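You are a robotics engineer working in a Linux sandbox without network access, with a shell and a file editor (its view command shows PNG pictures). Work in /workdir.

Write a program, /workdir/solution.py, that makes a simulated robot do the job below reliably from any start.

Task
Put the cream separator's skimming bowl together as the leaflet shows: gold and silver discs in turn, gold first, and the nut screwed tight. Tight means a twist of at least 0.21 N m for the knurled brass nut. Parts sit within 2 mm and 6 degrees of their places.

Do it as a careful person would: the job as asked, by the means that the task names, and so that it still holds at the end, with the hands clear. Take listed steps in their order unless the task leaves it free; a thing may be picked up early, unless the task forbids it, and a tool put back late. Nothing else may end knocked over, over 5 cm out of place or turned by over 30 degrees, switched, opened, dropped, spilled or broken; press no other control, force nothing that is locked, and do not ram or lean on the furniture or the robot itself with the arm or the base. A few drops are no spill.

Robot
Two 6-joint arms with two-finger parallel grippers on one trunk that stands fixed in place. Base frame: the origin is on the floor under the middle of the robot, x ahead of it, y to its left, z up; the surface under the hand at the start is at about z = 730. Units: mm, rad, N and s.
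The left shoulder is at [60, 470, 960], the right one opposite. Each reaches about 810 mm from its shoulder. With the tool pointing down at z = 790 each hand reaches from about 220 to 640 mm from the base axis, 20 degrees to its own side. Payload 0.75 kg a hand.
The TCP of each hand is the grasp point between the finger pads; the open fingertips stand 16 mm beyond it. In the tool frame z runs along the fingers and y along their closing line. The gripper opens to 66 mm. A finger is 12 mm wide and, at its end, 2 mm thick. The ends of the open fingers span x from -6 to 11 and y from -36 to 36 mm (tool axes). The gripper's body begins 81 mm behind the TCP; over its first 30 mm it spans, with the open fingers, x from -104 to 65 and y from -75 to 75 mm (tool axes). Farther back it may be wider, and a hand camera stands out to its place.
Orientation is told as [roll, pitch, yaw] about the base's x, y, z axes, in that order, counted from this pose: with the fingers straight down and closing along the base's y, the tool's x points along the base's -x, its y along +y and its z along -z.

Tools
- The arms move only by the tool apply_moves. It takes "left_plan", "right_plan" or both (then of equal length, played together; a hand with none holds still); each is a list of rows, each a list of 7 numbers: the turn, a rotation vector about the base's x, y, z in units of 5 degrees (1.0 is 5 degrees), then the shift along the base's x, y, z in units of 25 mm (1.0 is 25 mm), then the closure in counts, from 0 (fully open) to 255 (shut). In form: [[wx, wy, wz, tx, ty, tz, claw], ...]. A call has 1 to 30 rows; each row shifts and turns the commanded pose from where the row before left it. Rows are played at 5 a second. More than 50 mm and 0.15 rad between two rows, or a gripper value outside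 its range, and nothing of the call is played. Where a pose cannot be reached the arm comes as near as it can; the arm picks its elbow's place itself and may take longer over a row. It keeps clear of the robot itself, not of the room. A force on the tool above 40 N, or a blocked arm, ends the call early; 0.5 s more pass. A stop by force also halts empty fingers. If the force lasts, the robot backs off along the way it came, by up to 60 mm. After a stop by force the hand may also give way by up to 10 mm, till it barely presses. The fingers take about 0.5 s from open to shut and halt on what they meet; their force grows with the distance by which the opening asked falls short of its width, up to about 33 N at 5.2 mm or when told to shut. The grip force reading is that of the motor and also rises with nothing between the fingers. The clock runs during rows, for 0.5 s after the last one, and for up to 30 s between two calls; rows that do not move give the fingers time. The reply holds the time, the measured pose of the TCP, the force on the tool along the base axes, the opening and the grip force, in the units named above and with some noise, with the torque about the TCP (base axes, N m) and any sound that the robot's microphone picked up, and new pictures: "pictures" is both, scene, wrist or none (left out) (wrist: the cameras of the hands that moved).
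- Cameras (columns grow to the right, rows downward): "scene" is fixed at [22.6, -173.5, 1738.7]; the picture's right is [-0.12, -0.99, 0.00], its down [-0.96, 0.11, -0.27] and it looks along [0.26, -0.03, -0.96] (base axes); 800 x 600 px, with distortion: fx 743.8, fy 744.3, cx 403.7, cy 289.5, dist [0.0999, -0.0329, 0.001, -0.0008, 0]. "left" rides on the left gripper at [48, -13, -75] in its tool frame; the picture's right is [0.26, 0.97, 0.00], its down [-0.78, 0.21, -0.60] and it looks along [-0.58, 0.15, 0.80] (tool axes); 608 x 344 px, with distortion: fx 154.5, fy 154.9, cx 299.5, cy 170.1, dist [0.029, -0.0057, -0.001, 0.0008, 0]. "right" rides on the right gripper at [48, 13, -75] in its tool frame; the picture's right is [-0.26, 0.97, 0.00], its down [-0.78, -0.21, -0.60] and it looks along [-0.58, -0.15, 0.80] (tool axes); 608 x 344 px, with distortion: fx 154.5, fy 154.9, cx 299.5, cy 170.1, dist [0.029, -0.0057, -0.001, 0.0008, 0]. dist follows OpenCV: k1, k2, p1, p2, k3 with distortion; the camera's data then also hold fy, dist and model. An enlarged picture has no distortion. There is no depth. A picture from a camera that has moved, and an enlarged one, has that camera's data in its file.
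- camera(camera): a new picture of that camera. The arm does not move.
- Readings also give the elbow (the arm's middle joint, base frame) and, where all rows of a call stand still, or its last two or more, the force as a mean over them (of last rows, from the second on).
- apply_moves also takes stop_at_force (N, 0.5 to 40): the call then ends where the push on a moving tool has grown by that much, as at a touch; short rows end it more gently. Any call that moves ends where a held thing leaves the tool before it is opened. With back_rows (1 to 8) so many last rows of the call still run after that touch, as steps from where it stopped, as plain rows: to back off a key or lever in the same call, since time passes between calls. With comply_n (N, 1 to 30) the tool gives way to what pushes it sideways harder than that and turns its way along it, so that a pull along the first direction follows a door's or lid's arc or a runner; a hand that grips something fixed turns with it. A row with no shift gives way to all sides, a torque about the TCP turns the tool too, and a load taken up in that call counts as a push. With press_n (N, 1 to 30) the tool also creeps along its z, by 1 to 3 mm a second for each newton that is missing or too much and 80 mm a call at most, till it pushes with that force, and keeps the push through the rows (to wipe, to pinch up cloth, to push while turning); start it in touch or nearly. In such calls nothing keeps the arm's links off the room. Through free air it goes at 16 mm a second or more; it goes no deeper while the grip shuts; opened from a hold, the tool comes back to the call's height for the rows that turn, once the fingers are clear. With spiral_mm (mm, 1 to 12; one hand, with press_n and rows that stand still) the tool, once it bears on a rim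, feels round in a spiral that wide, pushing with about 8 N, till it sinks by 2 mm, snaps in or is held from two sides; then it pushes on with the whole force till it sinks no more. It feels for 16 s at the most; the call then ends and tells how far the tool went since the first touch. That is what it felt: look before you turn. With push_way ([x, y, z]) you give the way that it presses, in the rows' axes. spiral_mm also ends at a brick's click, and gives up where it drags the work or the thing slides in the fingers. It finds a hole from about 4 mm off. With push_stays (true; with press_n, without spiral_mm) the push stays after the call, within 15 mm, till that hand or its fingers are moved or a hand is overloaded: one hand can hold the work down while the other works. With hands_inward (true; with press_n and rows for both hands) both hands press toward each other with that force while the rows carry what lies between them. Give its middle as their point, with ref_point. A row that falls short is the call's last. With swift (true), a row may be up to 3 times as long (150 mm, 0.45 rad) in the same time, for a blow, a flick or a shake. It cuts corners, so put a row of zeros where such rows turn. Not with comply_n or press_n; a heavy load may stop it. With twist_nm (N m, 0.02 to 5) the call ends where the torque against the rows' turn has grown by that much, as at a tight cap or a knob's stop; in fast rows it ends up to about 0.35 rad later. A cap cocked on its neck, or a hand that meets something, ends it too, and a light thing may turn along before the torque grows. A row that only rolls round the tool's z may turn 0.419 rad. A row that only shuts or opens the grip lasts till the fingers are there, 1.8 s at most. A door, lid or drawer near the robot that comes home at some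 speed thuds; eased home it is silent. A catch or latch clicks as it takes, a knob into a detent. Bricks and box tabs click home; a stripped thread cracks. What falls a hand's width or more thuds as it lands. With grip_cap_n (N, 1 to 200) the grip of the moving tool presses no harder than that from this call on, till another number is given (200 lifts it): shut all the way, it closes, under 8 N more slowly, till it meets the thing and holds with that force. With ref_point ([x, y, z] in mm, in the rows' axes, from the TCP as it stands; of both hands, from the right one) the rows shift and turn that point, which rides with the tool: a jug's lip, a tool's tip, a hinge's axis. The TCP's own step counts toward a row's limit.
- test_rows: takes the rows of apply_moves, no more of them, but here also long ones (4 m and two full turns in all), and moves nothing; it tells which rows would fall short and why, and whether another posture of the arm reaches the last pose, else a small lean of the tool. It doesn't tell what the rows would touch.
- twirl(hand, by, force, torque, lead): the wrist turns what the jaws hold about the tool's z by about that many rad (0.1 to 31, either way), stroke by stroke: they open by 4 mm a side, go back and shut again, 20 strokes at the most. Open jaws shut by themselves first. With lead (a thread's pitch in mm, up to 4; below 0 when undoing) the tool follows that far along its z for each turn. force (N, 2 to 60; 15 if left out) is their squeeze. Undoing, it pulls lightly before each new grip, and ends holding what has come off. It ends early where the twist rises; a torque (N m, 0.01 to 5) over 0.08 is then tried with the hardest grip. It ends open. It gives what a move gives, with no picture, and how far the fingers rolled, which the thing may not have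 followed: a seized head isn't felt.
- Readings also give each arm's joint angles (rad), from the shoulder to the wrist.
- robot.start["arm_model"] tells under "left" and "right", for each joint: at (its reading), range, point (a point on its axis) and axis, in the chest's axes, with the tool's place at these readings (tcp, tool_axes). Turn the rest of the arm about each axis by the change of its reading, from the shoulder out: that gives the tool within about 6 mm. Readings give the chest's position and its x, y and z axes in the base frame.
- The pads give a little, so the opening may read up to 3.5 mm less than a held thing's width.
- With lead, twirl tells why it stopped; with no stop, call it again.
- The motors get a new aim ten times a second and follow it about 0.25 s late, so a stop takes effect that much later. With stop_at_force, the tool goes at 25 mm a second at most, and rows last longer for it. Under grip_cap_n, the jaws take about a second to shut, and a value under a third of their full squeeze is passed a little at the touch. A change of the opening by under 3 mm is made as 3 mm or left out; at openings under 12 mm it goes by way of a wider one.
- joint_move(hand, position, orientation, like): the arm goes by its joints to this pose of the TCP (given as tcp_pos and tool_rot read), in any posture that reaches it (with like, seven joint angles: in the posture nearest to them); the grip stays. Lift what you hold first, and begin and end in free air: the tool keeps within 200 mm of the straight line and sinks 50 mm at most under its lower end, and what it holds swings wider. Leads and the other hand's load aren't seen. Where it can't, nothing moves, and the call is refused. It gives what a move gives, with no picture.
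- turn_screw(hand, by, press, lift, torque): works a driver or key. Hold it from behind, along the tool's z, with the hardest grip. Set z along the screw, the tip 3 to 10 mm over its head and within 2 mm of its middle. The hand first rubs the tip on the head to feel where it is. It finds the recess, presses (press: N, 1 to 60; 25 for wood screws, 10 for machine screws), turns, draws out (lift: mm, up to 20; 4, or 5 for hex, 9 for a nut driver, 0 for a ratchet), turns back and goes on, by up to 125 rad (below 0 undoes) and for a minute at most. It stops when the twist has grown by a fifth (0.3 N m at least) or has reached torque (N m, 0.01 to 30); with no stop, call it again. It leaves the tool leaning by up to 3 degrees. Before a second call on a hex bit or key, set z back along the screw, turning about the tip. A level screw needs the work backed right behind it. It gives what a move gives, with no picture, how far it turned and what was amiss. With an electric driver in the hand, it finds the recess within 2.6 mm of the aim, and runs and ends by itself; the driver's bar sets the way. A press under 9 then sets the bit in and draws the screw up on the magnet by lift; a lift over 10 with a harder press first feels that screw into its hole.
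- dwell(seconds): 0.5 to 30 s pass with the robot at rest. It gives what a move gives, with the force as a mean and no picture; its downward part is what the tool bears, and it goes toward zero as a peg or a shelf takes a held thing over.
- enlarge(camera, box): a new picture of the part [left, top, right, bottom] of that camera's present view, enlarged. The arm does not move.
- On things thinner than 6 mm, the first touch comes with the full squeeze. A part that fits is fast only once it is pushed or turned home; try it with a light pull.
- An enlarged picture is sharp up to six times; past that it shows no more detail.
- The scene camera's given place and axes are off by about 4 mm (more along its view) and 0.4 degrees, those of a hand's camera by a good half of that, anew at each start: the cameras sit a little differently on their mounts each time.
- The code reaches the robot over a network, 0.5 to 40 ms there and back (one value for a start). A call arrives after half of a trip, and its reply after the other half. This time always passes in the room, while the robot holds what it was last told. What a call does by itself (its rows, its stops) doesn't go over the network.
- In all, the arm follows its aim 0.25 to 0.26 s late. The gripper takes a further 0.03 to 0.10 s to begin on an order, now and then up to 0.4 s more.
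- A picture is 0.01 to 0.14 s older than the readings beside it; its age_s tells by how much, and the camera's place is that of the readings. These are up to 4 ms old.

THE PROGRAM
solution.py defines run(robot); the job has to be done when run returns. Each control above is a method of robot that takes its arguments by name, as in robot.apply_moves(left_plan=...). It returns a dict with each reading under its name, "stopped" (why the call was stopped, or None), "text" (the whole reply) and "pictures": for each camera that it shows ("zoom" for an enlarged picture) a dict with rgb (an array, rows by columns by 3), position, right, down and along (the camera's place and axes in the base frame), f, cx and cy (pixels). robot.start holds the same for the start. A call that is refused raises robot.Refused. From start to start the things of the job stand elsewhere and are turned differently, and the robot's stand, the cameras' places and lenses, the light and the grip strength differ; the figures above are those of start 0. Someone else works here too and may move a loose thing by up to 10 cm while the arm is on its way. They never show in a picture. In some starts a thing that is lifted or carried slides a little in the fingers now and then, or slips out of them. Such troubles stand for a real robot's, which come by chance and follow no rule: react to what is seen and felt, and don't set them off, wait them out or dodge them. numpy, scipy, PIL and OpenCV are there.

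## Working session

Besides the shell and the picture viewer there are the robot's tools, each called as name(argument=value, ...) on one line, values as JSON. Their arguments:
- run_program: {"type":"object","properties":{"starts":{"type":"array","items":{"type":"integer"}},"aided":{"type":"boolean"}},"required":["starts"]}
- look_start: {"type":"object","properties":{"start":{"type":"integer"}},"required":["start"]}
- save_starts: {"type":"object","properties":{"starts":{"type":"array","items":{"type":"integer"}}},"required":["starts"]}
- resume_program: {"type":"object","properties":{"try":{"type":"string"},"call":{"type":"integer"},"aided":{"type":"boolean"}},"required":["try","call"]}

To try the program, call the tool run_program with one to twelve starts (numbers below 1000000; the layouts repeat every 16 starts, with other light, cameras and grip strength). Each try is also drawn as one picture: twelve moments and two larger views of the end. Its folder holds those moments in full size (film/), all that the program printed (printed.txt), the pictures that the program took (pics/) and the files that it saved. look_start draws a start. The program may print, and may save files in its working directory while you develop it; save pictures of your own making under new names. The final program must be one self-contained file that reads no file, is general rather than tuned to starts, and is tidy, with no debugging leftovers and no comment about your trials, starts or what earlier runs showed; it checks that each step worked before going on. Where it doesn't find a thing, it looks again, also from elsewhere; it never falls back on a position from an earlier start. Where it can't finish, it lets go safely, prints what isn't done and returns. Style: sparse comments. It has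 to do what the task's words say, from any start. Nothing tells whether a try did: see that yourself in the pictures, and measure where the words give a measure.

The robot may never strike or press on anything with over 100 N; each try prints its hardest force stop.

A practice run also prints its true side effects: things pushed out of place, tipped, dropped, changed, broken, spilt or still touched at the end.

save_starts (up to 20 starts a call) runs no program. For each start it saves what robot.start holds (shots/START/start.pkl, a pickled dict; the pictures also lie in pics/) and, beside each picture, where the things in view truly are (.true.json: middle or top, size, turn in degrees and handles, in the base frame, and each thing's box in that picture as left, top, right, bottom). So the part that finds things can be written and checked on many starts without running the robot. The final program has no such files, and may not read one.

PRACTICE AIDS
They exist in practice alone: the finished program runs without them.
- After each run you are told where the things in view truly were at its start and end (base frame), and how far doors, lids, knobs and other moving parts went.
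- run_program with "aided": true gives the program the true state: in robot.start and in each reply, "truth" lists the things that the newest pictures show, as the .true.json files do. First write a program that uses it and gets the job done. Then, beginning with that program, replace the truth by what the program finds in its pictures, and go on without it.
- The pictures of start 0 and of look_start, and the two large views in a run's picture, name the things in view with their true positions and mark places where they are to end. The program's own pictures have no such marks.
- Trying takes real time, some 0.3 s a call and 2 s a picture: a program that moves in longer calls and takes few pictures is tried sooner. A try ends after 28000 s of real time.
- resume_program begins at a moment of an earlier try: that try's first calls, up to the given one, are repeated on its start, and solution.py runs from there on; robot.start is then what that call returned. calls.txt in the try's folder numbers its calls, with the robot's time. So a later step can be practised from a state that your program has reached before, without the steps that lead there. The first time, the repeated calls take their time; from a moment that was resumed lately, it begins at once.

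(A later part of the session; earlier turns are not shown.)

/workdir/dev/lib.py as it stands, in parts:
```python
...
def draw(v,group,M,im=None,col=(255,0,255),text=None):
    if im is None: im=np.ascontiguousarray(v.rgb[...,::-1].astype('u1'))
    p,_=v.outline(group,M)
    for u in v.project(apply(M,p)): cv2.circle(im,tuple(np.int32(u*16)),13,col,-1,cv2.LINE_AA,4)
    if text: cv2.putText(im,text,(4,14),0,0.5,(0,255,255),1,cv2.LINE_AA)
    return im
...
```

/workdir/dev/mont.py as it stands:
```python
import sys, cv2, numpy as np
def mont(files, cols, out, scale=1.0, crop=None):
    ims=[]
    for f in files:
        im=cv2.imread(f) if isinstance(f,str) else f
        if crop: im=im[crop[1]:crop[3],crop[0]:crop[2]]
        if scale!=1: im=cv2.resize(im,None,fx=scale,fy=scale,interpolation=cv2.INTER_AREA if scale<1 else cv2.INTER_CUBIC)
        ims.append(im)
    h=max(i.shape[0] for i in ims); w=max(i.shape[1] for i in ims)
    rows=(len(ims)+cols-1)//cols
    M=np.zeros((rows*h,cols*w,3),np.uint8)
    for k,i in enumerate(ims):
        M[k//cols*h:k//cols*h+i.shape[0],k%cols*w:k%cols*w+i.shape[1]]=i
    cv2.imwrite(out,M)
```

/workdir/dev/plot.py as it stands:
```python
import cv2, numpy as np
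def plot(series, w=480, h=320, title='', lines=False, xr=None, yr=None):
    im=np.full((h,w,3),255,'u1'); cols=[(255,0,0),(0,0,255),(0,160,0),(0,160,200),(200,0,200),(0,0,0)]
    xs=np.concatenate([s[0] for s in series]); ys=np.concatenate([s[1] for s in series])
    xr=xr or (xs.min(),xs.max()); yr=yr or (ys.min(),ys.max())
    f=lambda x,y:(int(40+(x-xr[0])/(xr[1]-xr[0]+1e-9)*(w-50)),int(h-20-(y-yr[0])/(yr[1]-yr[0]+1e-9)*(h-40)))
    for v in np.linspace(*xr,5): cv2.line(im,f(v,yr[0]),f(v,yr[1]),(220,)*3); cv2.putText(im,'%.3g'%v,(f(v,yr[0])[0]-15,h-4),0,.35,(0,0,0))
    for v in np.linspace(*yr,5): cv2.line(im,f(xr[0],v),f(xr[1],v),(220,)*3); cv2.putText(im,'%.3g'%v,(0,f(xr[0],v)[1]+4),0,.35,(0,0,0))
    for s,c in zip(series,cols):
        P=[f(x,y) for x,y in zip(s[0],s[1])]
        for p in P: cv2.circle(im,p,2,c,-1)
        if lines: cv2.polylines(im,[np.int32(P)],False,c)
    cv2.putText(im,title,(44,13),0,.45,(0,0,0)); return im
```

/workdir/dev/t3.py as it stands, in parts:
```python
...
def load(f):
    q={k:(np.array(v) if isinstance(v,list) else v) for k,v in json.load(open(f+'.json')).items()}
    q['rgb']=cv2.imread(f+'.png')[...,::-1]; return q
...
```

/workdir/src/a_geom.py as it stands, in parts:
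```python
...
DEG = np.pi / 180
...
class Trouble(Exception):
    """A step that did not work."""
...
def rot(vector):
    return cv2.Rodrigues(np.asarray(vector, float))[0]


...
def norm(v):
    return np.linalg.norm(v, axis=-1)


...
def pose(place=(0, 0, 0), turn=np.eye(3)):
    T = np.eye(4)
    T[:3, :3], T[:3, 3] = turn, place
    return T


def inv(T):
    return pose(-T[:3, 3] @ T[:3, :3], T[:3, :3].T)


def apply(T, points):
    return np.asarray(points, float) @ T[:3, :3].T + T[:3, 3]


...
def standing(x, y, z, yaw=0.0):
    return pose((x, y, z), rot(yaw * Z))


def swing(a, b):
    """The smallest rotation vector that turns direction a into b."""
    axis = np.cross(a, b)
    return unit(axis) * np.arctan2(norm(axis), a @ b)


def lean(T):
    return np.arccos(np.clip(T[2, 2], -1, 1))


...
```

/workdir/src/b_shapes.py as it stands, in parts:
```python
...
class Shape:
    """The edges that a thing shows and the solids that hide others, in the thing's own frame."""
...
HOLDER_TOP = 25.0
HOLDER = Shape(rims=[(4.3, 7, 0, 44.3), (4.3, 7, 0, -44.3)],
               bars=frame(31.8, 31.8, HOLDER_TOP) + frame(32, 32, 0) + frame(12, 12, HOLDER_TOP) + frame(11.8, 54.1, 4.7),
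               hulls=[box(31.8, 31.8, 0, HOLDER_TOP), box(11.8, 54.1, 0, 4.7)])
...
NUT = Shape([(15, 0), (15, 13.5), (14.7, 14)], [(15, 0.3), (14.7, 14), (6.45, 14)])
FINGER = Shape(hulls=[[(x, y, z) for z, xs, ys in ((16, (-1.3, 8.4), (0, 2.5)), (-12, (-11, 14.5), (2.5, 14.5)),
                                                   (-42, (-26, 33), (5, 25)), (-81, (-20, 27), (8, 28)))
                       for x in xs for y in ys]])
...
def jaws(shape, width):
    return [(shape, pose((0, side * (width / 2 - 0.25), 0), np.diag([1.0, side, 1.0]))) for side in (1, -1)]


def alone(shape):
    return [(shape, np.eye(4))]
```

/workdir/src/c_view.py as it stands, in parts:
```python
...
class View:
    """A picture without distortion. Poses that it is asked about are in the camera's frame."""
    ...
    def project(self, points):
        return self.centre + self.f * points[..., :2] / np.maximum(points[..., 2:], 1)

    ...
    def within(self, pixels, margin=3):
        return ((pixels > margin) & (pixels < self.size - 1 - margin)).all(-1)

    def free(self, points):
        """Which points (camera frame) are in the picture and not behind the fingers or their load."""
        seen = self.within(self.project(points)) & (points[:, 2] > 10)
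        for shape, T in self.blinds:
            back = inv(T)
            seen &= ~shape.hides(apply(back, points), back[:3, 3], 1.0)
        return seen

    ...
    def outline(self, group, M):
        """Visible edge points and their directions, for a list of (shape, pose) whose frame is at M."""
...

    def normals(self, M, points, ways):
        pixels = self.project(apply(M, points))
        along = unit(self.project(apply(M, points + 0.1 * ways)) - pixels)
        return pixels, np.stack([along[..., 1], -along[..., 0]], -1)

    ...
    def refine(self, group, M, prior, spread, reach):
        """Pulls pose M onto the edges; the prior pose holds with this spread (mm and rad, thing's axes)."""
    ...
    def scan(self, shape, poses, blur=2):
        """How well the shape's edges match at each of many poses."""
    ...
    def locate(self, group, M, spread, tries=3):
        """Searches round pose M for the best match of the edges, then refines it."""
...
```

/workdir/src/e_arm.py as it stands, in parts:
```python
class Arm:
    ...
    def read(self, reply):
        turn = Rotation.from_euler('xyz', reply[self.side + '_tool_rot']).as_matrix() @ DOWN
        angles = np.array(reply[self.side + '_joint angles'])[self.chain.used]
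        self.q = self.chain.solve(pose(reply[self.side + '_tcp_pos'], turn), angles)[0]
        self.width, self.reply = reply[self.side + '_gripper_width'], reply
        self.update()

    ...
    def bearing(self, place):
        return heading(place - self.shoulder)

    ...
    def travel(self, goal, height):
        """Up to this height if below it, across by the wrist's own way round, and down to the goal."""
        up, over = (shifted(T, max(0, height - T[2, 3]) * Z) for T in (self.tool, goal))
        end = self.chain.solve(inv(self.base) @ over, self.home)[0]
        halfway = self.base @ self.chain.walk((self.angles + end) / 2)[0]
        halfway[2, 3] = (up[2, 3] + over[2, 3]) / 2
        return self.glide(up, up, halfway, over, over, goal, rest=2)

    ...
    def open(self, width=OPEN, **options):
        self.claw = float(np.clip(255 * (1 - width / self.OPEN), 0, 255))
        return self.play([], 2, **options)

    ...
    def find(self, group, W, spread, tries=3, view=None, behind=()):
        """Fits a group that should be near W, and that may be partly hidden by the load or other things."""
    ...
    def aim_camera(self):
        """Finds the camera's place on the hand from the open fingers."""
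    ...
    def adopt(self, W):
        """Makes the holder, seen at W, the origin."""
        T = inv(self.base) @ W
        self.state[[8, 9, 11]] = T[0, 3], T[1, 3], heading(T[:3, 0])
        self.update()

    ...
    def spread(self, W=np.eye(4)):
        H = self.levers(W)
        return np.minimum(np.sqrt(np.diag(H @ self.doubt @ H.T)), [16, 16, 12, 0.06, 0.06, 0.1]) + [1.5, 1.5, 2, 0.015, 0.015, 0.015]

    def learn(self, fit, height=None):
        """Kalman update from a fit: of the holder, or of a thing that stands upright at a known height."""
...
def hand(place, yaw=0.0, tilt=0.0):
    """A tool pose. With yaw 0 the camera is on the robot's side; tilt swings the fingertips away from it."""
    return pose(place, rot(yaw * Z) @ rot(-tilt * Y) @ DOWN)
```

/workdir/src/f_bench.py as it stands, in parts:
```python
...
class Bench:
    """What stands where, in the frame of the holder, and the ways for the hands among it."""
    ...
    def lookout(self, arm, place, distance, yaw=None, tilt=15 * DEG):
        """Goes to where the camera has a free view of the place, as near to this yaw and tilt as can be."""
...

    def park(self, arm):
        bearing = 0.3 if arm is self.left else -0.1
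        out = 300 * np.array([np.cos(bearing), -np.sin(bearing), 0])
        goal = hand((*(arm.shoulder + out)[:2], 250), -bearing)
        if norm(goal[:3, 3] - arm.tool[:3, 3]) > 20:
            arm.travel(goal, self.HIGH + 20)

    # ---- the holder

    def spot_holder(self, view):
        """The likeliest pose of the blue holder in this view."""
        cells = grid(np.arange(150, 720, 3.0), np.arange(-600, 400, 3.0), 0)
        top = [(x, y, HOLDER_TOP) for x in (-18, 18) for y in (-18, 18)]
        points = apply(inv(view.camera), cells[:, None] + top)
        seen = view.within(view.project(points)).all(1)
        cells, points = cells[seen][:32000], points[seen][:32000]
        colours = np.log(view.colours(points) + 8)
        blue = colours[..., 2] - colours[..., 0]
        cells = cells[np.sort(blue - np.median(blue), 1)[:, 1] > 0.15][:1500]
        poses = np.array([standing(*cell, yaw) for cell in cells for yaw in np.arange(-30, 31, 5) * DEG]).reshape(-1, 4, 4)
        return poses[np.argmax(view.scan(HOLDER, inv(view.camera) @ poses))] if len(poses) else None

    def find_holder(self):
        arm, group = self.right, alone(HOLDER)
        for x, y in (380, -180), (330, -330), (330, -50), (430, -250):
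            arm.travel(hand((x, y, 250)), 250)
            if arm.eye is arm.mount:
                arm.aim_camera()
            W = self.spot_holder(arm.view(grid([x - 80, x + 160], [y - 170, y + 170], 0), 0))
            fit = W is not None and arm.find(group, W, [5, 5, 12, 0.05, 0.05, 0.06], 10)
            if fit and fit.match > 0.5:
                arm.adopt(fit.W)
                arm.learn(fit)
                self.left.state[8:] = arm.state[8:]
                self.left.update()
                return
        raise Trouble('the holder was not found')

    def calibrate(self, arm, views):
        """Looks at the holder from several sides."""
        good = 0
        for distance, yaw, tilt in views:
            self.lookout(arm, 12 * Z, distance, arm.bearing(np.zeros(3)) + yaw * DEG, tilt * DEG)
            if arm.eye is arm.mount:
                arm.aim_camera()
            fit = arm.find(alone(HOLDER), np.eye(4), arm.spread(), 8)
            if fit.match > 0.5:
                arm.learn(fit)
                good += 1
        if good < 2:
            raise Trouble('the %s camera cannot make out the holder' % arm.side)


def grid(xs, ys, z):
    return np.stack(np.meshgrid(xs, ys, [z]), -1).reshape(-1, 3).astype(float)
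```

run_program(starts=[4], aided=true)

```text
start 4: the program ran to its end; ended at 66 s after 37 calls; force stops 0; side effects: none; picture: runs/013_start4/film.png
truly, at the start (base frame, mm): bowl foot with spindle middle [449.0, -222.0, 778.0], turned -101.0 degrees; red sealing ring middle [337.0, -289.0, 744.0], turned -83.0 degrees; feed tube middle [449.0, -462.0, 757.0], turned -107.0 degrees; gold cone disc middle [365.0, 27.0, 760.0], turned -88.0 degrees; silver cone disc middle [280.0, -62.0, 760.0], turned -88.0 degrees; gold cone disc middle [276.0, 112.0, 760.0], turned -88.0 degrees; silver cone disc middle [452.0, 30.0, 760.0], turned -88.0 degrees; gold cone disc middle [367.0, -59.0, 760.0], turned -88.0 degrees; silver cone disc middle [363.0, 114.0, 760.0], turned -88.0 degrees; gold cone disc middle [454.0, -57.0, 760.0], turned -88.0 degrees; silver cone disc middle [278.0, 25.0, 760.0], turned -88.0 degrees; gold cone disc middle [450.0, 117.0, 760.0], turned -88.0 degrees; white top cone middle [272.0, -168.0, 743.0], turned -118.0 degrees; bowl hood middle [271.0, -446.0, 763.0], turned 9.0 degrees; knurled brass nut middle [274.0, -566.0, 737.0], turned 13.0 degrees; square socket rest middle [455.0, -295.0, 740.0], turned -90.0 degrees
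truly, at the end (base frame, mm): bowl foot with spindle middle [449.0, -222.0, 778.0], turned -101.0 degrees; red sealing ring middle [337.0, -289.0, 744.0], turned -83.0 degrees; feed tube middle [449.0, -462.0, 757.0], turned -107.0 degrees; gold cone disc middle [365.0, 27.0, 760.0], turned -88.0 degrees; silver cone disc middle [280.0, -62.0, 760.0], turned -88.0 degrees; gold cone disc middle [276.0, 112.0, 760.0], turned -88.0 degrees; silver cone disc middle [452.0, 30.0, 760.0], turned -88.0 degrees; gold cone disc middle [367.0, -59.0, 760.0], turned -88.0 degrees; silver cone disc middle [363.0, 114.0, 760.0], turned -88.0 degrees; gold cone disc middle [454.0, -57.0, 760.0], turned -88.0 degrees; silver cone disc middle [278.0, 25.0, 760.0], turned -88.0 degrees; gold cone disc middle [450.0, 117.0, 760.0], turned -88.0 degrees; white top cone middle [272.0, -168.0, 743.0], turned -118.0 degrees; bowl hood middle [271.0, -446.0, 763.0], turned 9.0 degrees; knurled brass nut middle [274.0, -566.0, 737.0], turned 13.0 degrees; pegged seal rest middle [337.0, -289.0, 739.0], turned -83.0 degrees
```

```bash
cd /workdir; cat > dev/v.py <<'E'
import sys,glob; sys.path.insert(0,'/workdir/dev')
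from mont import mont
run=sorted(glob.glob('/workdir/runs/'+sys.argv[1]+'*'))[-1]
ns=[]
for a in sys.argv[2].split(','):
    lo,_,hi=a.partition('-'); ns+=range(int(lo),int(hi or lo)+1)
f=[g for n in ns for g in glob.glob(run+'/v/%04d.jpg'%n)]
cols=int(sys.argv[3]) if len(sys.argv)>3 else 3
mont(f,cols,'/workdir/dev/m0.png',float(sys.argv[4]) if len(sys.argv)>4 else 0.7)
E
cat runs/013_start4/log.txt; ls runs/013_start4/pics | head -5; python3 dev/v.py 013 1-12 3 0.7
```

```text
   3    8   v1 FINGERTIP m 0.97 n 132 [ 384.2 -180.3  244.3] lean [-0.6  0.2] yaw -180 d [ 3.9  0.1 -3. ]
   5    8   v2 HOLDER m 0.76 n 235 [ 419.1 -162.6   -3.1] lean [-0.3 -1.7] yaw 4 d [ 2.1 -0.6 -3.1]
   7   11   v3 HOLDER m 0.75 n 212 [-3.9 -1.2 -0.4] lean [-1.5  0.8] yaw 0 d [-3.9 -1.2 -0.4]
   9   16   v4 HOLDER m 0.80 n 208 [-1.9  0.5  1. ] lean [-1.3 -1.2] yaw -0 d [-1.9  0.5  1. ]
  11   20   v5 HOLDER m 0.79 n 233 [-0.4  0.2 -0.2] lean [ 0.3 -0.4] yaw -0 d [-0.4  0.2 -0.2]
  13   24   v6 HOLDER m 0.71 n 234 [-3.   1.4  0.5] lean [-0.5  0.1] yaw 0 d [-3.   1.4  0.5]
  15   28   v7 HOLDER m 0.80 n 212 [-0.4  0.3  0.6] lean [ 0.3 -0.1] yaw -0 d [-0.4  0.3  0.6]
  15   28 state [-0.  -0.2 -0.3  3.2  1.3  2.3 -0.  -0. ] [ 398.6 -150.4  731.2] 1.2151253006917935 [0.1 0.6 0.5 0.2 0.2 0.6 0.  0.1]
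  16   32 [ 38.3 -82.  254.4] lean [ -0.8 -14.8] yaw -179
  18   35 [-140.   -82.9  265. ] lean [  0.4 -15.6] yaw 180
  20   39 [-142.9 -321.2  263.4] lean [  1.  -16.3] yaw 180
  22   42 [  34.7 -320.5  259.1] lean [ -0.3 -14.7] yaw 180
  26   50   v8 FINGERTIP m 0.89 n 132 [-39.6 114.1 195. ] lean [-31.7 -13.5] yaw 114 d [ 0.2 -1.2  1.4]
  27   50   v9 HOLDER m 0.81 n 210 [ 1.4  9.  -8.2] lean [ 3.9 -5. ] yaw -13 d [ 1.4  9.  -8.2]
  29   53   v10 HOLDER m 0.83 n 183 [-2.6 -1.   4.2] lean [-0.4 -0.8] yaw -1 d [-2.6 -1.   4.2]
  31   57   v11 HOLDER m 0.71 n 230 [-0.6 -0.5 -0.6] lean [0.5 0.1] yaw 0 d [-0.6 -0.5 -0.6]
  33   60   v12 HOLDER m 0.76 n 201 [ 0.8 -0.7  0.3] lean [-0.2 -0.2] yaw 0 d [ 0.8 -0.7  0.3]
  33   60 state [-0.  -0.   0.3  1.8 -2.2  8.2 -0.   0. ] [ 405.7 -167.2  729.8] -1.3979719904985926 [0.1 0.6 0.6 0.2 0.3 0.7 0.  0.1]
  34   63 [-49.1 187.5 274.9] lean [-11.6 -11.8] yaw 126
  36   66 [-67.3 322.4 276.1] lean [-10.9 -10.2] yaw 131
000_left.json
000_left.png
000_right.json
000_right.png
000_scene.json
```

View /workdir/dev/m0.png

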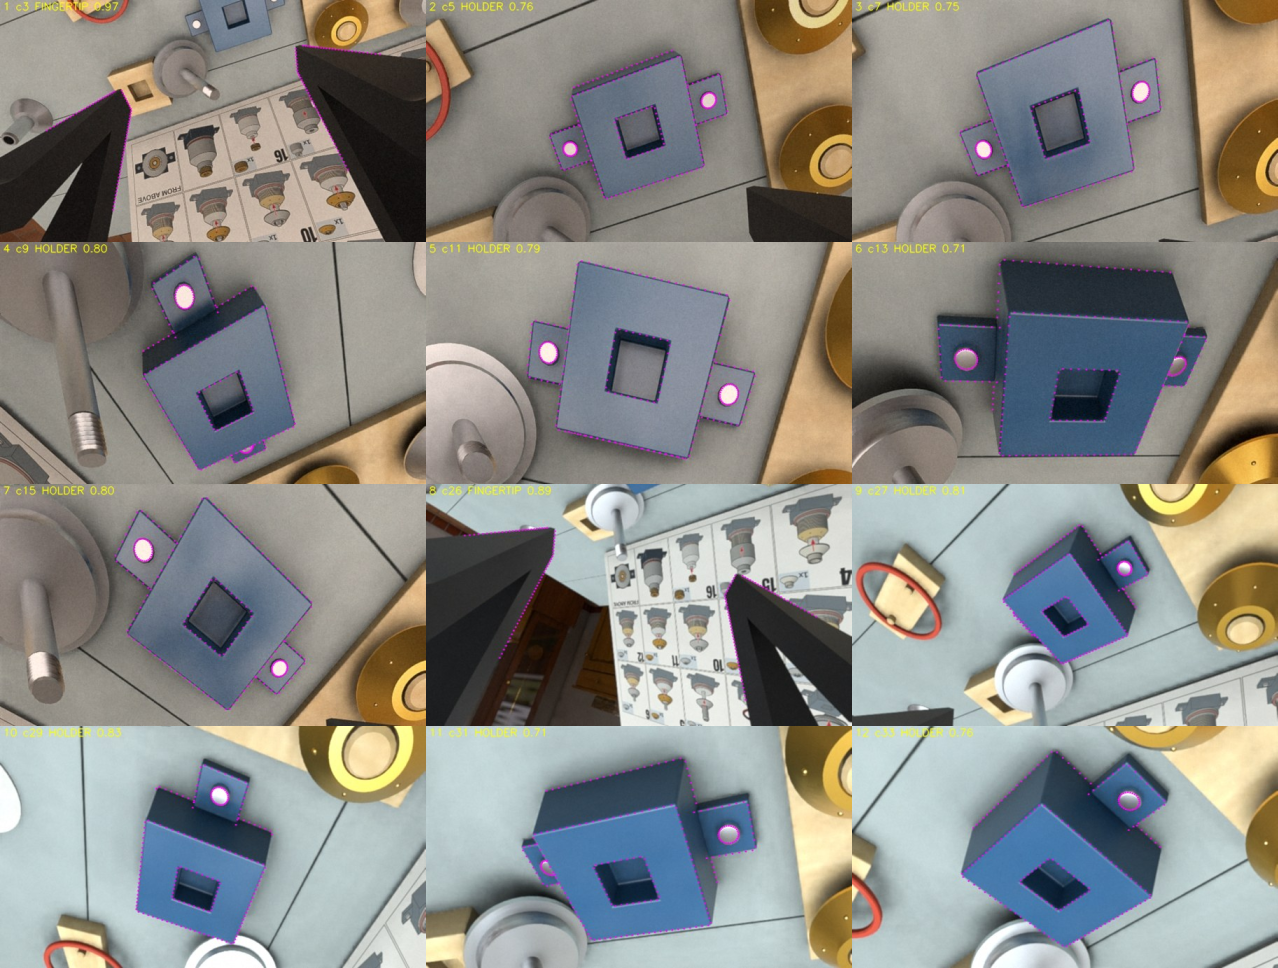

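```bash
cd /workdir; ls runs/013_start4/pics | tail -22 | tr '\n' ' '
```

```text
021_zoom.json 021_zoom.png 023_zoom.json 023_zoom.png 026_zoom.json 026_zoom.png 028_zoom.json 028_zoom.png 033_zoom.json 033_zoom.png 034_zoom.json 034_zoom.png 036_zoom.json 036_zoom.png 039_zoom.json 039_zoom.png 041_zoom.json 041_zoom.png 044_zoom.json 044_zoom.png 046_zoom.json 046_zoom.png 
```

```bash
cd /workdir; cat >> dev/lib.py <<'E'
def views(run,tag=None):
    run=sorted(glob.glob('/workdir/runs/'+run+'*'))[-1]
    V,tr,keep=pickle.load(open(run+'/views.pkl','rb')); F=sorted(glob.glob(run+'/pics/*_zoom.png'),key=lambda f:int(f.split('/')[-1].split('_')[0])); out=[]
    assert len(F)>=len(V) or 1
    for d,f in zip(V,F):
        if tag is None or d['tag']==tag:
            v=View(dict(rgb=cv2.imread(f)[...,::-1],f=d['f'],cx=d['centre'][0],cy=d['centre'][1]),d['camera'],[(s,inv(d['eye'])@T) for s,T in jaws(FINGER,d['width'])])
            v.d=d; out.append(v)
    return out,tr
E
cat > dev/t13.py <<'E'
import sys; sys.path.insert(0,'dev')
from lib import *
from scipy.ndimage import maximum_filter
np.set_printoptions(precision=1)
V,tr=views(sys.argv[1],'survey'); V+=views(sys.argv[1],'board')[0]
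xs,ys=np.arange(-200,220,2.),np.arange(-470,400,2.)
ims=[]
for i,v in enumerate(V):
    im=None
    for name,z in (('FOOT',0),('RING',12),('TUBE',0),('CONE',0),('HOOD',0),('NUT',0),('DISC',22.5)):
        sh=globals()[name]; cells=grid(xs,ys,z); P=np.tile(np.eye(4),(len(cells),1,1)); P[:,:3,3]=cells
        t=time.time(); S=v.scan(sh,inv(v.camera)@P,2).reshape(len(ys),len(xs)); t=time.time()-t
        pk=np.flatnonzero((S==maximum_filter(S,15))&(S>0.12)); pk=pk[np.argsort(-S.flat[pk])][:3]
        out=[]
        for k in pk:
            f=v.refine(alone(sh),inv(v.camera)@P[k],inv(v.camera)@P[k],[3,3,2,.015,.015,.01],3)
            out.append('%s %.2f/%.2f'%(cells[k,:2].astype(int),S.flat[k],f.match))
            if f.match>0.6: im=draw(v,alone(sh),f.M,im)
        print(i,name,'%.1fs'%t,*out)
    ims.append(im if im is not None else v.rgb[...,::-1].astype('u1'))
mont(ims,3,'dev/m0.png',0.75)
E
python3 dev/t13.py 013
```

```text
0 FOOT 0.2s [ 42 -74] 0.26/0.24 [ 48 102] 0.24/0.32 [ 154 -178] 0.24/0.23
0 RING 0.3s [ 44 -78] 0.39/0.32 [ 68 100] 0.30/0.25 [ 50 104] 0.28/0.28
0 TUBE 0.2s [46 90] 0.25/0.21 [178 -40] 0.23/0.26 [ 140 -154] 0.23/0.21
0 CONE 0.2s [ 158 -158] 0.37/0.35 [ 56 110] 0.31/0.31 [192 -90] 0.30/0.27
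0 HOOD 0.3s [138 -86] 0.32/0.32 [ 130 -150] 0.26/0.23 [ 44 -80] 0.22/0.17
0 NUT 0.3s [ 166 -162] 0.43/0.46 [214 -36] 0.31/0.34 [206 -94] 0.27/0.29
0 DISC 0.3s [ 50 104] 0.40/0.81 [  38 -286] 0.32/0.56 [ 146 -154] 0.29/0.29
1 FOOT 0.3s [-38 102] 0.44/0.33 [ -68 -128] 0.39/0.28 [ 48 104] 0.38/0.29
1 RING 0.4s [ -68 -130] 0.83/0.80 [-36 102] 0.59/0.34 [ 50 104] 0.52/0.40
1 TUBE 0.2s [-48  92] 0.39/0.28 [-134   -8] 0.35/0.46 [-128   86] 0.29/0.25
1 CONE 0.2s [-134   -8] 0.72/0.92 [-32 110] 0.51/0.31 [-118  108] 0.36/0.34
1 HOOD 0.3s [ -84 -118] 0.33/0.26 [-52  98] 0.24/0.22 [-134 -286] 0.24/0.59
1 NUT 0.3s [-126   -4] 0.40/0.36 [-24 118] 0.37/0.31 [-116  116] 0.31/0.32
1 DISC 0.4s [-38 102] 0.73/0.79 [-126   98] 0.52/0.79 [-138  -10] 0.45/0.32
2 FOOT 0.2s [ -68 -130] 0.37/0.37 [  40 -142] 0.26/0.20 [-128 -284] 0.23/0.20
2 RING 0.3s [ -68 -130] 0.72/0.81 [  40 -134] 0.35/0.30 [-126 -292] 0.24/0.20
2 TUBE 0.2s [  46 -302] 0.40/0.85 [-130 -286] 0.25/0.14 [ -68 -150] 0.23/0.19
2 CONE 0.2s [  44 -302] 0.43/0.35 [-138 -402] 0.36/0.23 [ -60 -124] 0.30/0.26
2 HOOD 0.3s [-134 -286] 0.71/0.82 [ -86 -162] 0.28/0.18 [-146 -392] 0.19/0.14
2 NUT 0.3s [-132 -408] 0.75/0.61 [ -58 -144] 0.27/0.18 [ 18 -88] 0.27/0.32
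2 DISC 0.3s [  28 -304] 0.43/0.39 [ -66 -136] 0.32/0.30 [-140 -398] 0.32/0.25
3 FOOT 0.2s [ 150 -126] 0.20/0.18 [ 178 -150] 0.19/0.18 [  32 -304] 0.18/0.15
3 RING 0.2s [ 146 -148] 0.25/0.21 [ 156 -124] 0.24/0.23 [  54 -144] 0.22/0.23
3 TUBE 0.1s [  44 -304] 0.76/0.83 [ 140 -160] 0.20/0.26 [  40 -160] 0.18/0.19
3 CONE 0.2s [  44 -304] 0.46/0.45 [ 158 -146] 0.38/0.34 [  46 -144] 0.21/0.18
3 HOOD 0.2s [ 132 -164] 0.24/0.18 [  40 -304] 0.21/0.14 [  68 -150] 0.15/0.14
3 NUT 0.2s [  54 -304] 0.44/0.27 [ 166 -140] 0.43/0.37 [ 140 -168] 0.21/0.22
3 DISC 0.2s [  40 -304] 0.41/0.23 [ 150 -150] 0.28/0.26 [  44 -150] 0.20/0.20
4 FOOT 0.2s [ 48 104] 0.51/0.22 [-38 102] 0.43/0.24 [-40 188] 0.40/0.24
4 RING 0.4s [ 48 104] 0.73/0.32 [-38 100] 0.67/0.31 [-40 188] 0.63/0.30
4 TUBE 0.2s [-44 190] 0.55/0.31 [ 40 110] 0.43/0.29 [58 94] 0.40/0.30
4 CONE 0.2s [-136   -6] 0.75/0.69 [56 96] 0.71/0.41 [-38  94] 0.67/0.35
4 HOOD 0.3s [-48 112] 0.37/0.20 [-44 188] 0.32/0.17 [-128  112] 0.32/0.18
4 NUT 0.3s [62 90] 0.62/0.33 [-34  88] 0.61/0.33 [-34 186] 0.59/0.32
4 DISC 0.4s [-42 188] 0.89/0.86 [-40 102] 0.87/0.86 [ 48 104] 0.85/0.82
5 FOOT 0.2s [ 44 192] 0.54/0.23 [-42 102] 0.50/0.30 [-44 188] 0.49/0.23
5 RING 0.4s [-42 190] 0.77/0.33 [ 42 278] 0.74/0.35 [-128  100] 0.71/0.38
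5 TUBE 0.2s [-132  278] 0.49/0.28 [ 34 200] 0.46/0.31 [ 54 178] 0.45/0.45
5 CONE 0.2s [ 50 274] 0.76/0.39 [-40 180] 0.69/0.38 [ 52 182] 0.67/0.42
5 HOOD 0.3s [-136  280] 0.41/0.21 [-48 286] 0.38/0.17 [ 28 288] 0.38/0.18
5 NUT 0.3s [ 58 270] 0.65/0.37 [-36 172] 0.63/0.30 [-38 268] 0.60/0.34
5 DISC 0.4s [ 42 278] 0.88/0.85 [-134  274] 0.87/0.84 [-44 190] 0.87/0.85
```

View /workdir/dev/m0.png

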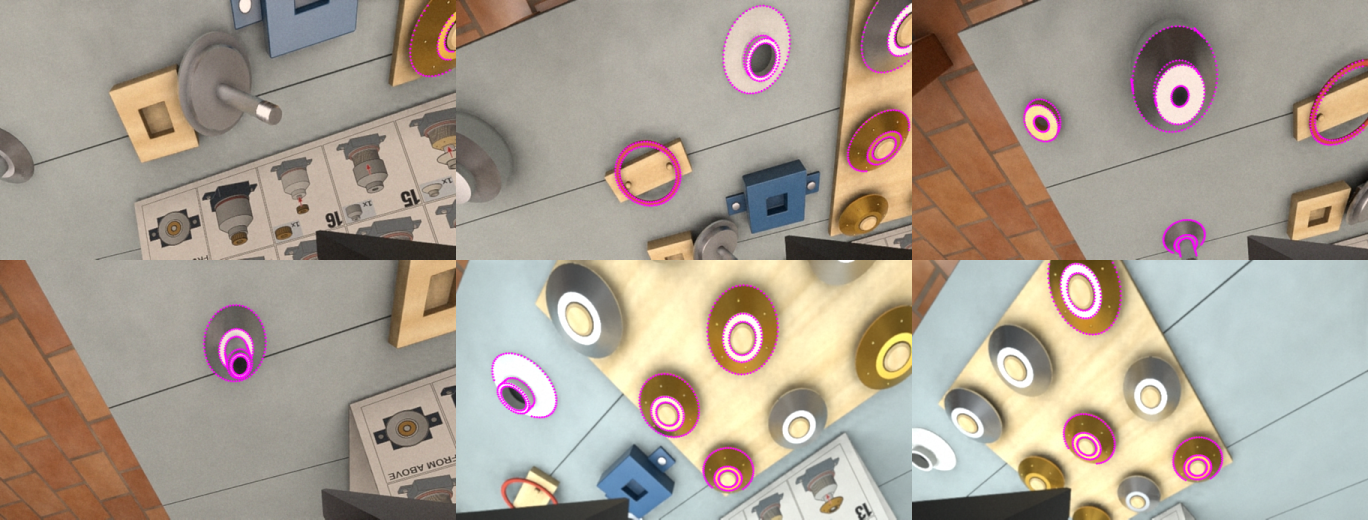

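```bash
cd /workdir; python3 - <<'E'
s=open('src/f_bench.py').read()
a=s.index('    # ---- the holder'); b=s.index('def grid(')
s=s[:a]+'''    # ---- the holder

    def spot_holder(self, arm, middle):
        """Looks for the blue holder round this place, and makes it the arm's origin."""
        if arm.eye is arm.mount:
            arm.aim_camera()
        view = arm.view(middle + grid([-110, 110], [-150, 150], 0), 0)
        cells = middle + grid(np.arange(-200, 200, 3.0), np.arange(-260, 260, 3.0), 0)
        points = apply(inv(view.camera), cells[:, None] + grid([-18, 18], [-18, 18], HOLDER_TOP))
        seen = view.within(view.project(points)).all(1)
        colours = np.log(view.colours(points[seen]) + 8)
        blue = colours[..., 2] - colours[..., 0]
        blue = np.sort(blue - np.median(blue), 1)[:, 1]
        cells = cells[seen][np.argsort(-blue)[:min(900, (blue > 0.12).sum())]]
        if len(cells):
            poses = np.array([standing(*cell, yaw) for cell in cells for yaw in np.arange(-30, 31, 5) * DEG])
            W = poses[np.argmax(view.scan(HOLDER, inv(view.camera) @ poses, 3))]
            fit = arm.find(alone(HOLDER), W, [5, 5, 12, 0.06, 0.06, 0.06], 12)
            if fit.match > 0.5:
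                arm.adopt(fit.W)
                arm.learn(fit)
                return True
        return False

    def calibrate_right(self):
        arm = self.right
        for x, y in (380, -180), (330, -330), (330, -50), (430, -250):
            arm.travel(hand((x, y, 250)), 250)
            if self.spot_holder(arm, np.array([x + 40, y, 0.0])):
                self.left.adopt(inv(self.left.base) @ standing(*arm.state[8:]) - 0 if False else self.left.base @ standing(*arm.state[8:]))
                return self.calibrate(arm, [(210, -40, 0), (210, 40, 20), (210, 0, -15), (230, -20, 35), (200, 10, 0)])
        raise Trouble('the holder was not found')

    def calibrate_left(self):
        arm = self.left
        for yaw in 0, 15, -15:
            self.lookout(arm, 12 * Z, 320, arm.bearing(np.zeros(3)) + yaw * DEG, 35 * DEG)
            if self.spot_holder(arm, np.zeros(3)):
                return self.calibrate(arm, [(300, -30, 35), (300, 30, 35), (350, 0, 45), (300, 0, 25)])
        raise Trouble('the left camera cannot find the holder')

    def calibrate(self, arm, views):
        """Looks at the holder from several sides."""
        good = 0
        for distance, yaw, tilt in views:
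            self.lookout(arm, 12 * Z, distance, arm.bearing(np.zeros(3)) + yaw * DEG, tilt * DEG)
            if arm.eye is arm.mount:
                arm.aim_camera()
            fit = arm.find(alone(HOLDER), np.eye(4), arm.spread(), 8)
            if fit.match > 0.5:
                arm.learn(fit)
                good += 1
        if good < 2:
            raise Trouble('the %s camera cannot make out the holder' % arm.side)

    # ---- the parts

    def sightings(self, view, shape, rests, count=4):
        """Fits of a shape that rests in one of these ways somewhere in the view, the best first."""
        xs, ys, pitch = np.arange(-260, 330, 3.0), np.arange(-560, 460, 3.0), 3
        cells, back = grid(xs, ys, 0), inv(view.camera)
        poses = np.tile(np.eye(4), (len(cells), 1, 1))
        poses[:, :3, 3] = cells
        inside = np.flatnonzero(view.within(view.project(apply(back, cells + 15 * Z)), -10))
        scores = np.zeros((len(rests), len(cells)))
        for score, rest in zip(scores, rests):
            score[inside] = view.scan(shape, back @ poses[inside] @ rest, 3)
        best = scores.max(0).reshape(len(ys), len(xs))
        peaks = np.flatnonzero((best == cv2.dilate(best, np.ones((9, 9)))) & (best > 0.12))
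        fits = []
        for k in peaks[np.argsort(-best.flat[peaks])][:count]:
            rest = rests[np.argmax(scores[:, k])]
            M, tip = back @ poses[k] @ rest, 0.1 if lean(rest) > 0.05 else 0.015
            fit = view.locate(alone(shape), M, [2.5, 2.5, 2.5, tip, tip, 0.01], 4 if tip > 0.05 else 1)
            fit.W, fit.view = view.camera @ fit.M, view
            whole = len(View.outline(view.bare(), alone(shape), fit.M)[0])
            fit.match *= min(1, fit.count / whole / 0.75)
            fits.append(fit)
        return sorted(fits, key=lambda fit: -fit.match)


'''+s[b:]
s=s.replace("self.left.adopt(inv(self.left.base) @ standing(*arm.state[8:]) - 0 if False else self.left.base @ standing(*arm.state[8:]))","self.left.adopt(self.left.base @ standing(*arm.state[8:]))")
s=s.replace("xs, ys, pitch = np.arange(-260, 330, 3.0), np.arange(-560, 460, 3.0), 3","xs, ys = np.arange(-260, 330, 3.0), np.arange(-560, 460, 3.0)")
s=s.replace('''            whole = len(View.outline(view.bare(), alone(shape), fit.M)[0])
            fit.match *= min(1, fit.count / whole / 0.75)
''','''            fit.match *= min(1, view.share(shape, fit.M) / 0.75)
''')
open('src/f_bench.py','w').write(s)
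s=open('src/c_view.py').read()
s=s.replace('''    def normals(self, M''','''    def share(self, shape, M):
        """How much of the shape is in plain view."""
        return self.free(apply(M, shape.points)).mean()

    def normals(self, M''')
open('src/c_view.py','w').write(s)
E
cat > dev/t13.py <<'E'
import sys; sys.path.insert(0,'dev')
from lib import *
np.set_printoptions(precision=1)
V,tr=views(sys.argv[1],'survey'); V+=views(sys.argv[1],'board')[0]
LE=[pose((0,0,15),rot(a*DEG*np.array([np.cos(b),np.sin(b),0])))@pose((0,0,-15+3/np.cos(a*DEG))) for a in (12,27) for b in np.arange(0,2*np.pi,np.pi/6)]
for i,v in enumerate(V):
    for name,rests in (('FOOT',[pose(),pose(8*Z)]),('FOOT',LE),('RING',[pose(12*Z),pose()]),('TUBE',[pose()]),('CONE',[pose()]),('HOOD',[pose()]),('NUT',[pose()]),('DISC',[pose(22.5*Z)])):
        t=time.time(); F=Bench.sightings(None,v,globals()[name],rests); t=time.time()-t
        print(i,name,'%.1fs'%t,*['%s %.0f %.2f'%(f.W[:3,3].astype(int),lean(f.W)/DEG,f.match) for f in F[:3] if f.match>0.4])
E
python3 dev/t13.py 013 | awk 'NF>3'
```

```text
0 NUT 0.1s [ 167 -162    0] 0 0.48
0 DISC 0.2s [ 49 103  22] 0 0.43
1 FOOT 2.4s [ 42 -83   4] 26 0.53
1 RING 0.4s [ -67 -129   11] 0 0.79 [-27 112   1] 0 0.42
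1 TUBE 0.1s [-133   -7    0] 1 0.46
1 CONE 0.1s [-133   -7    0] 1 0.92
1 DISC 0.2s [-38 101  22] 0 0.77 [-125   97   23] 0 0.50
2 RING 0.4s [ -61 -123    2] 1 0.60
2 TUBE 0.2s [  45 -302    0] 0 0.67
2 HOOD 0.2s [-133 -286    0] 1 0.82
2 NUT 0.2s [-130 -407    0] 0 0.61
3 TUBE 0.2s [  44 -303    1] 1 0.83
3 CONE 0.2s [  44 -303    1] 0 0.45
4 RING 0.4s [-37 185   0] 0 0.65
4 CONE 0.1s [55 95  0] 0 0.40
4 DISC 0.2s [-39 101  22] 0 0.86 [-41 188  22] 0 0.86 [ 47 103  22] 0 0.83
5 DISC 0.2s [ 41 277  22] 0 0.85 [-43 188  22] 0 0.85 [-133  274   22] 0 0.84
```

```bash
cd /workdir; python3 - <<'E'
s=open('src/f_bench.py').read()
a=s.index('    def sightings'); b=s.index('def grid(')
s=s[:a]+'''    def sightings(self, view, shape, rests, count=5):
        """Fits of a shape that rests in one of these ways somewhere in the view, the best first."""
        xs, ys = np.arange(-260, 330, 3.0), np.arange(-560, 460, 3.0)
        cells, back, many = grid(xs, ys, 0), inv(view.camera), len(rests) > 9
        view.blinds = view.blinds[:2] + [(LEAFLET, back)]
        inside = np.flatnonzero(view.free(apply(back, cells + 12 * Z)))
        best = np.zeros((len(ys), len(xs)))
        for rest in rests[::7 if many else 1]:
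            scores = view.scan(shape, back @ places(cells[inside]) @ rest, 3 if many else 2)
            best.flat[inside] = np.maximum(best.flat[inside], scores)
        peaks = np.flatnonzero((best == cv2.dilate(best, np.ones((9, 9)))) & (best > 0.12))
        near, fits = np.arange(-3, 4) * (2.0 if many else 1.0), []
        for k in peaks[np.argsort(-best.flat[peaks])][:count]:
            poses = back @ (places(cells[k] + grid(near, near, 0))[:, None] @ np.array(rests)).reshape(-1, 4, 4)
            tip = 0.04 if many else 0.015
            fit = view.locate(alone(shape), poses[np.argmax(view.scan(shape, poses))], [1.5, 1.5, 2.5, tip, tip, 0.01], 2)
            fit.W, fit.view = view.camera @ fit.M, view
            fit.match *= min(1, view.share(shape, fit.M) / 0.75)
            fits.append(fit)
        return sorted(fits, key=lambda fit: -fit.match)


'''
open('src/f_bench.py','w').write(s)
s=open('src/a_geom.py').read()
s=s.replace('''def swing(a, b):''','''def grid(xs, ys, z):
    return np.stack(np.meshgrid(xs, ys, [z]), -1).reshape(-1, 3).astype(float)


def places(points):
    poses = np.tile(np.eye(4), (len(points), 1, 1))
    poses[:, :3, 3] = points
    return poses


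def swing(a, b):''')
open('src/a_geom.py','w').write(s)
s=open('src/b_shapes.py').read()
s=s.replace('''FINGER = ''','''LEAFLET = Shape(hulls=[[(122 + 0.55 * z + d, y, z) for y in (-225, 205) for z in (0, 260) for d in (0, 60)]])
FINGER = ''')
open('src/b_shapes.py','w').write(s)
s=open('dev/t13.py').read()
s=s.replace("LE=[","LE=[pose(15*Z,rot(t))@pose((0,0,-15+7*norm(t))) for t in grid(*[np.arange(-10,11)*0.052]*2,0) if norm(t)<0.53]\nLX=[")
open('dev/t13.py','w').write(s)
E
python3 dev/t13.py 013 | awk 'NF>3'
```

```text
0 FOOT 2.9s [ 40 -84   5] 27 0.50
0 DISC 0.2s [ 49 102  23] 0 0.43
1 FOOT 4.1s [ 41 -83   4] 27 0.55
1 RING 0.4s [ -67 -129   11] 0 0.78 [-27 112   0] 0 0.40
1 TUBE 0.2s [-133   -7    0] 1 0.46
1 CONE 0.2s [-133   -7    0] 1 0.92
1 DISC 0.3s [-38 101  22] 0 0.78 [-125   98   23] 0 0.49
2 RING 0.4s [ -62 -122    0] 0 0.58
2 TUBE 0.2s [  45 -302    0] 0 0.68
2 HOOD 0.3s [-133 -286    0] 1 0.82
2 NUT 0.2s [-130 -407    0] 0 0.61
3 TUBE 0.2s [  44 -303    1] 1 0.83
3 CONE 0.2s [  44 -303    1] 0 0.46
4 FOOT 3.7s [-38 186   1] 12 0.43
4 RING 0.3s [-37 185   0] 0 0.65
4 CONE 0.2s [-135   -6    0] 0 0.69 [55 95  0] 0 0.41
4 DISC 0.2s [-39 101  22] 0 0.86 [-41 188  22] 0 0.86 [ 47 103  22] 0 0.83
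5 CONE 0.2s [ 51 181   1] 0 0.43
5 DISC 0.2s [ 41 277  22] 0 0.86 [-43 188  22] 0 0.85 [-133  274   22] 0 0.84
```

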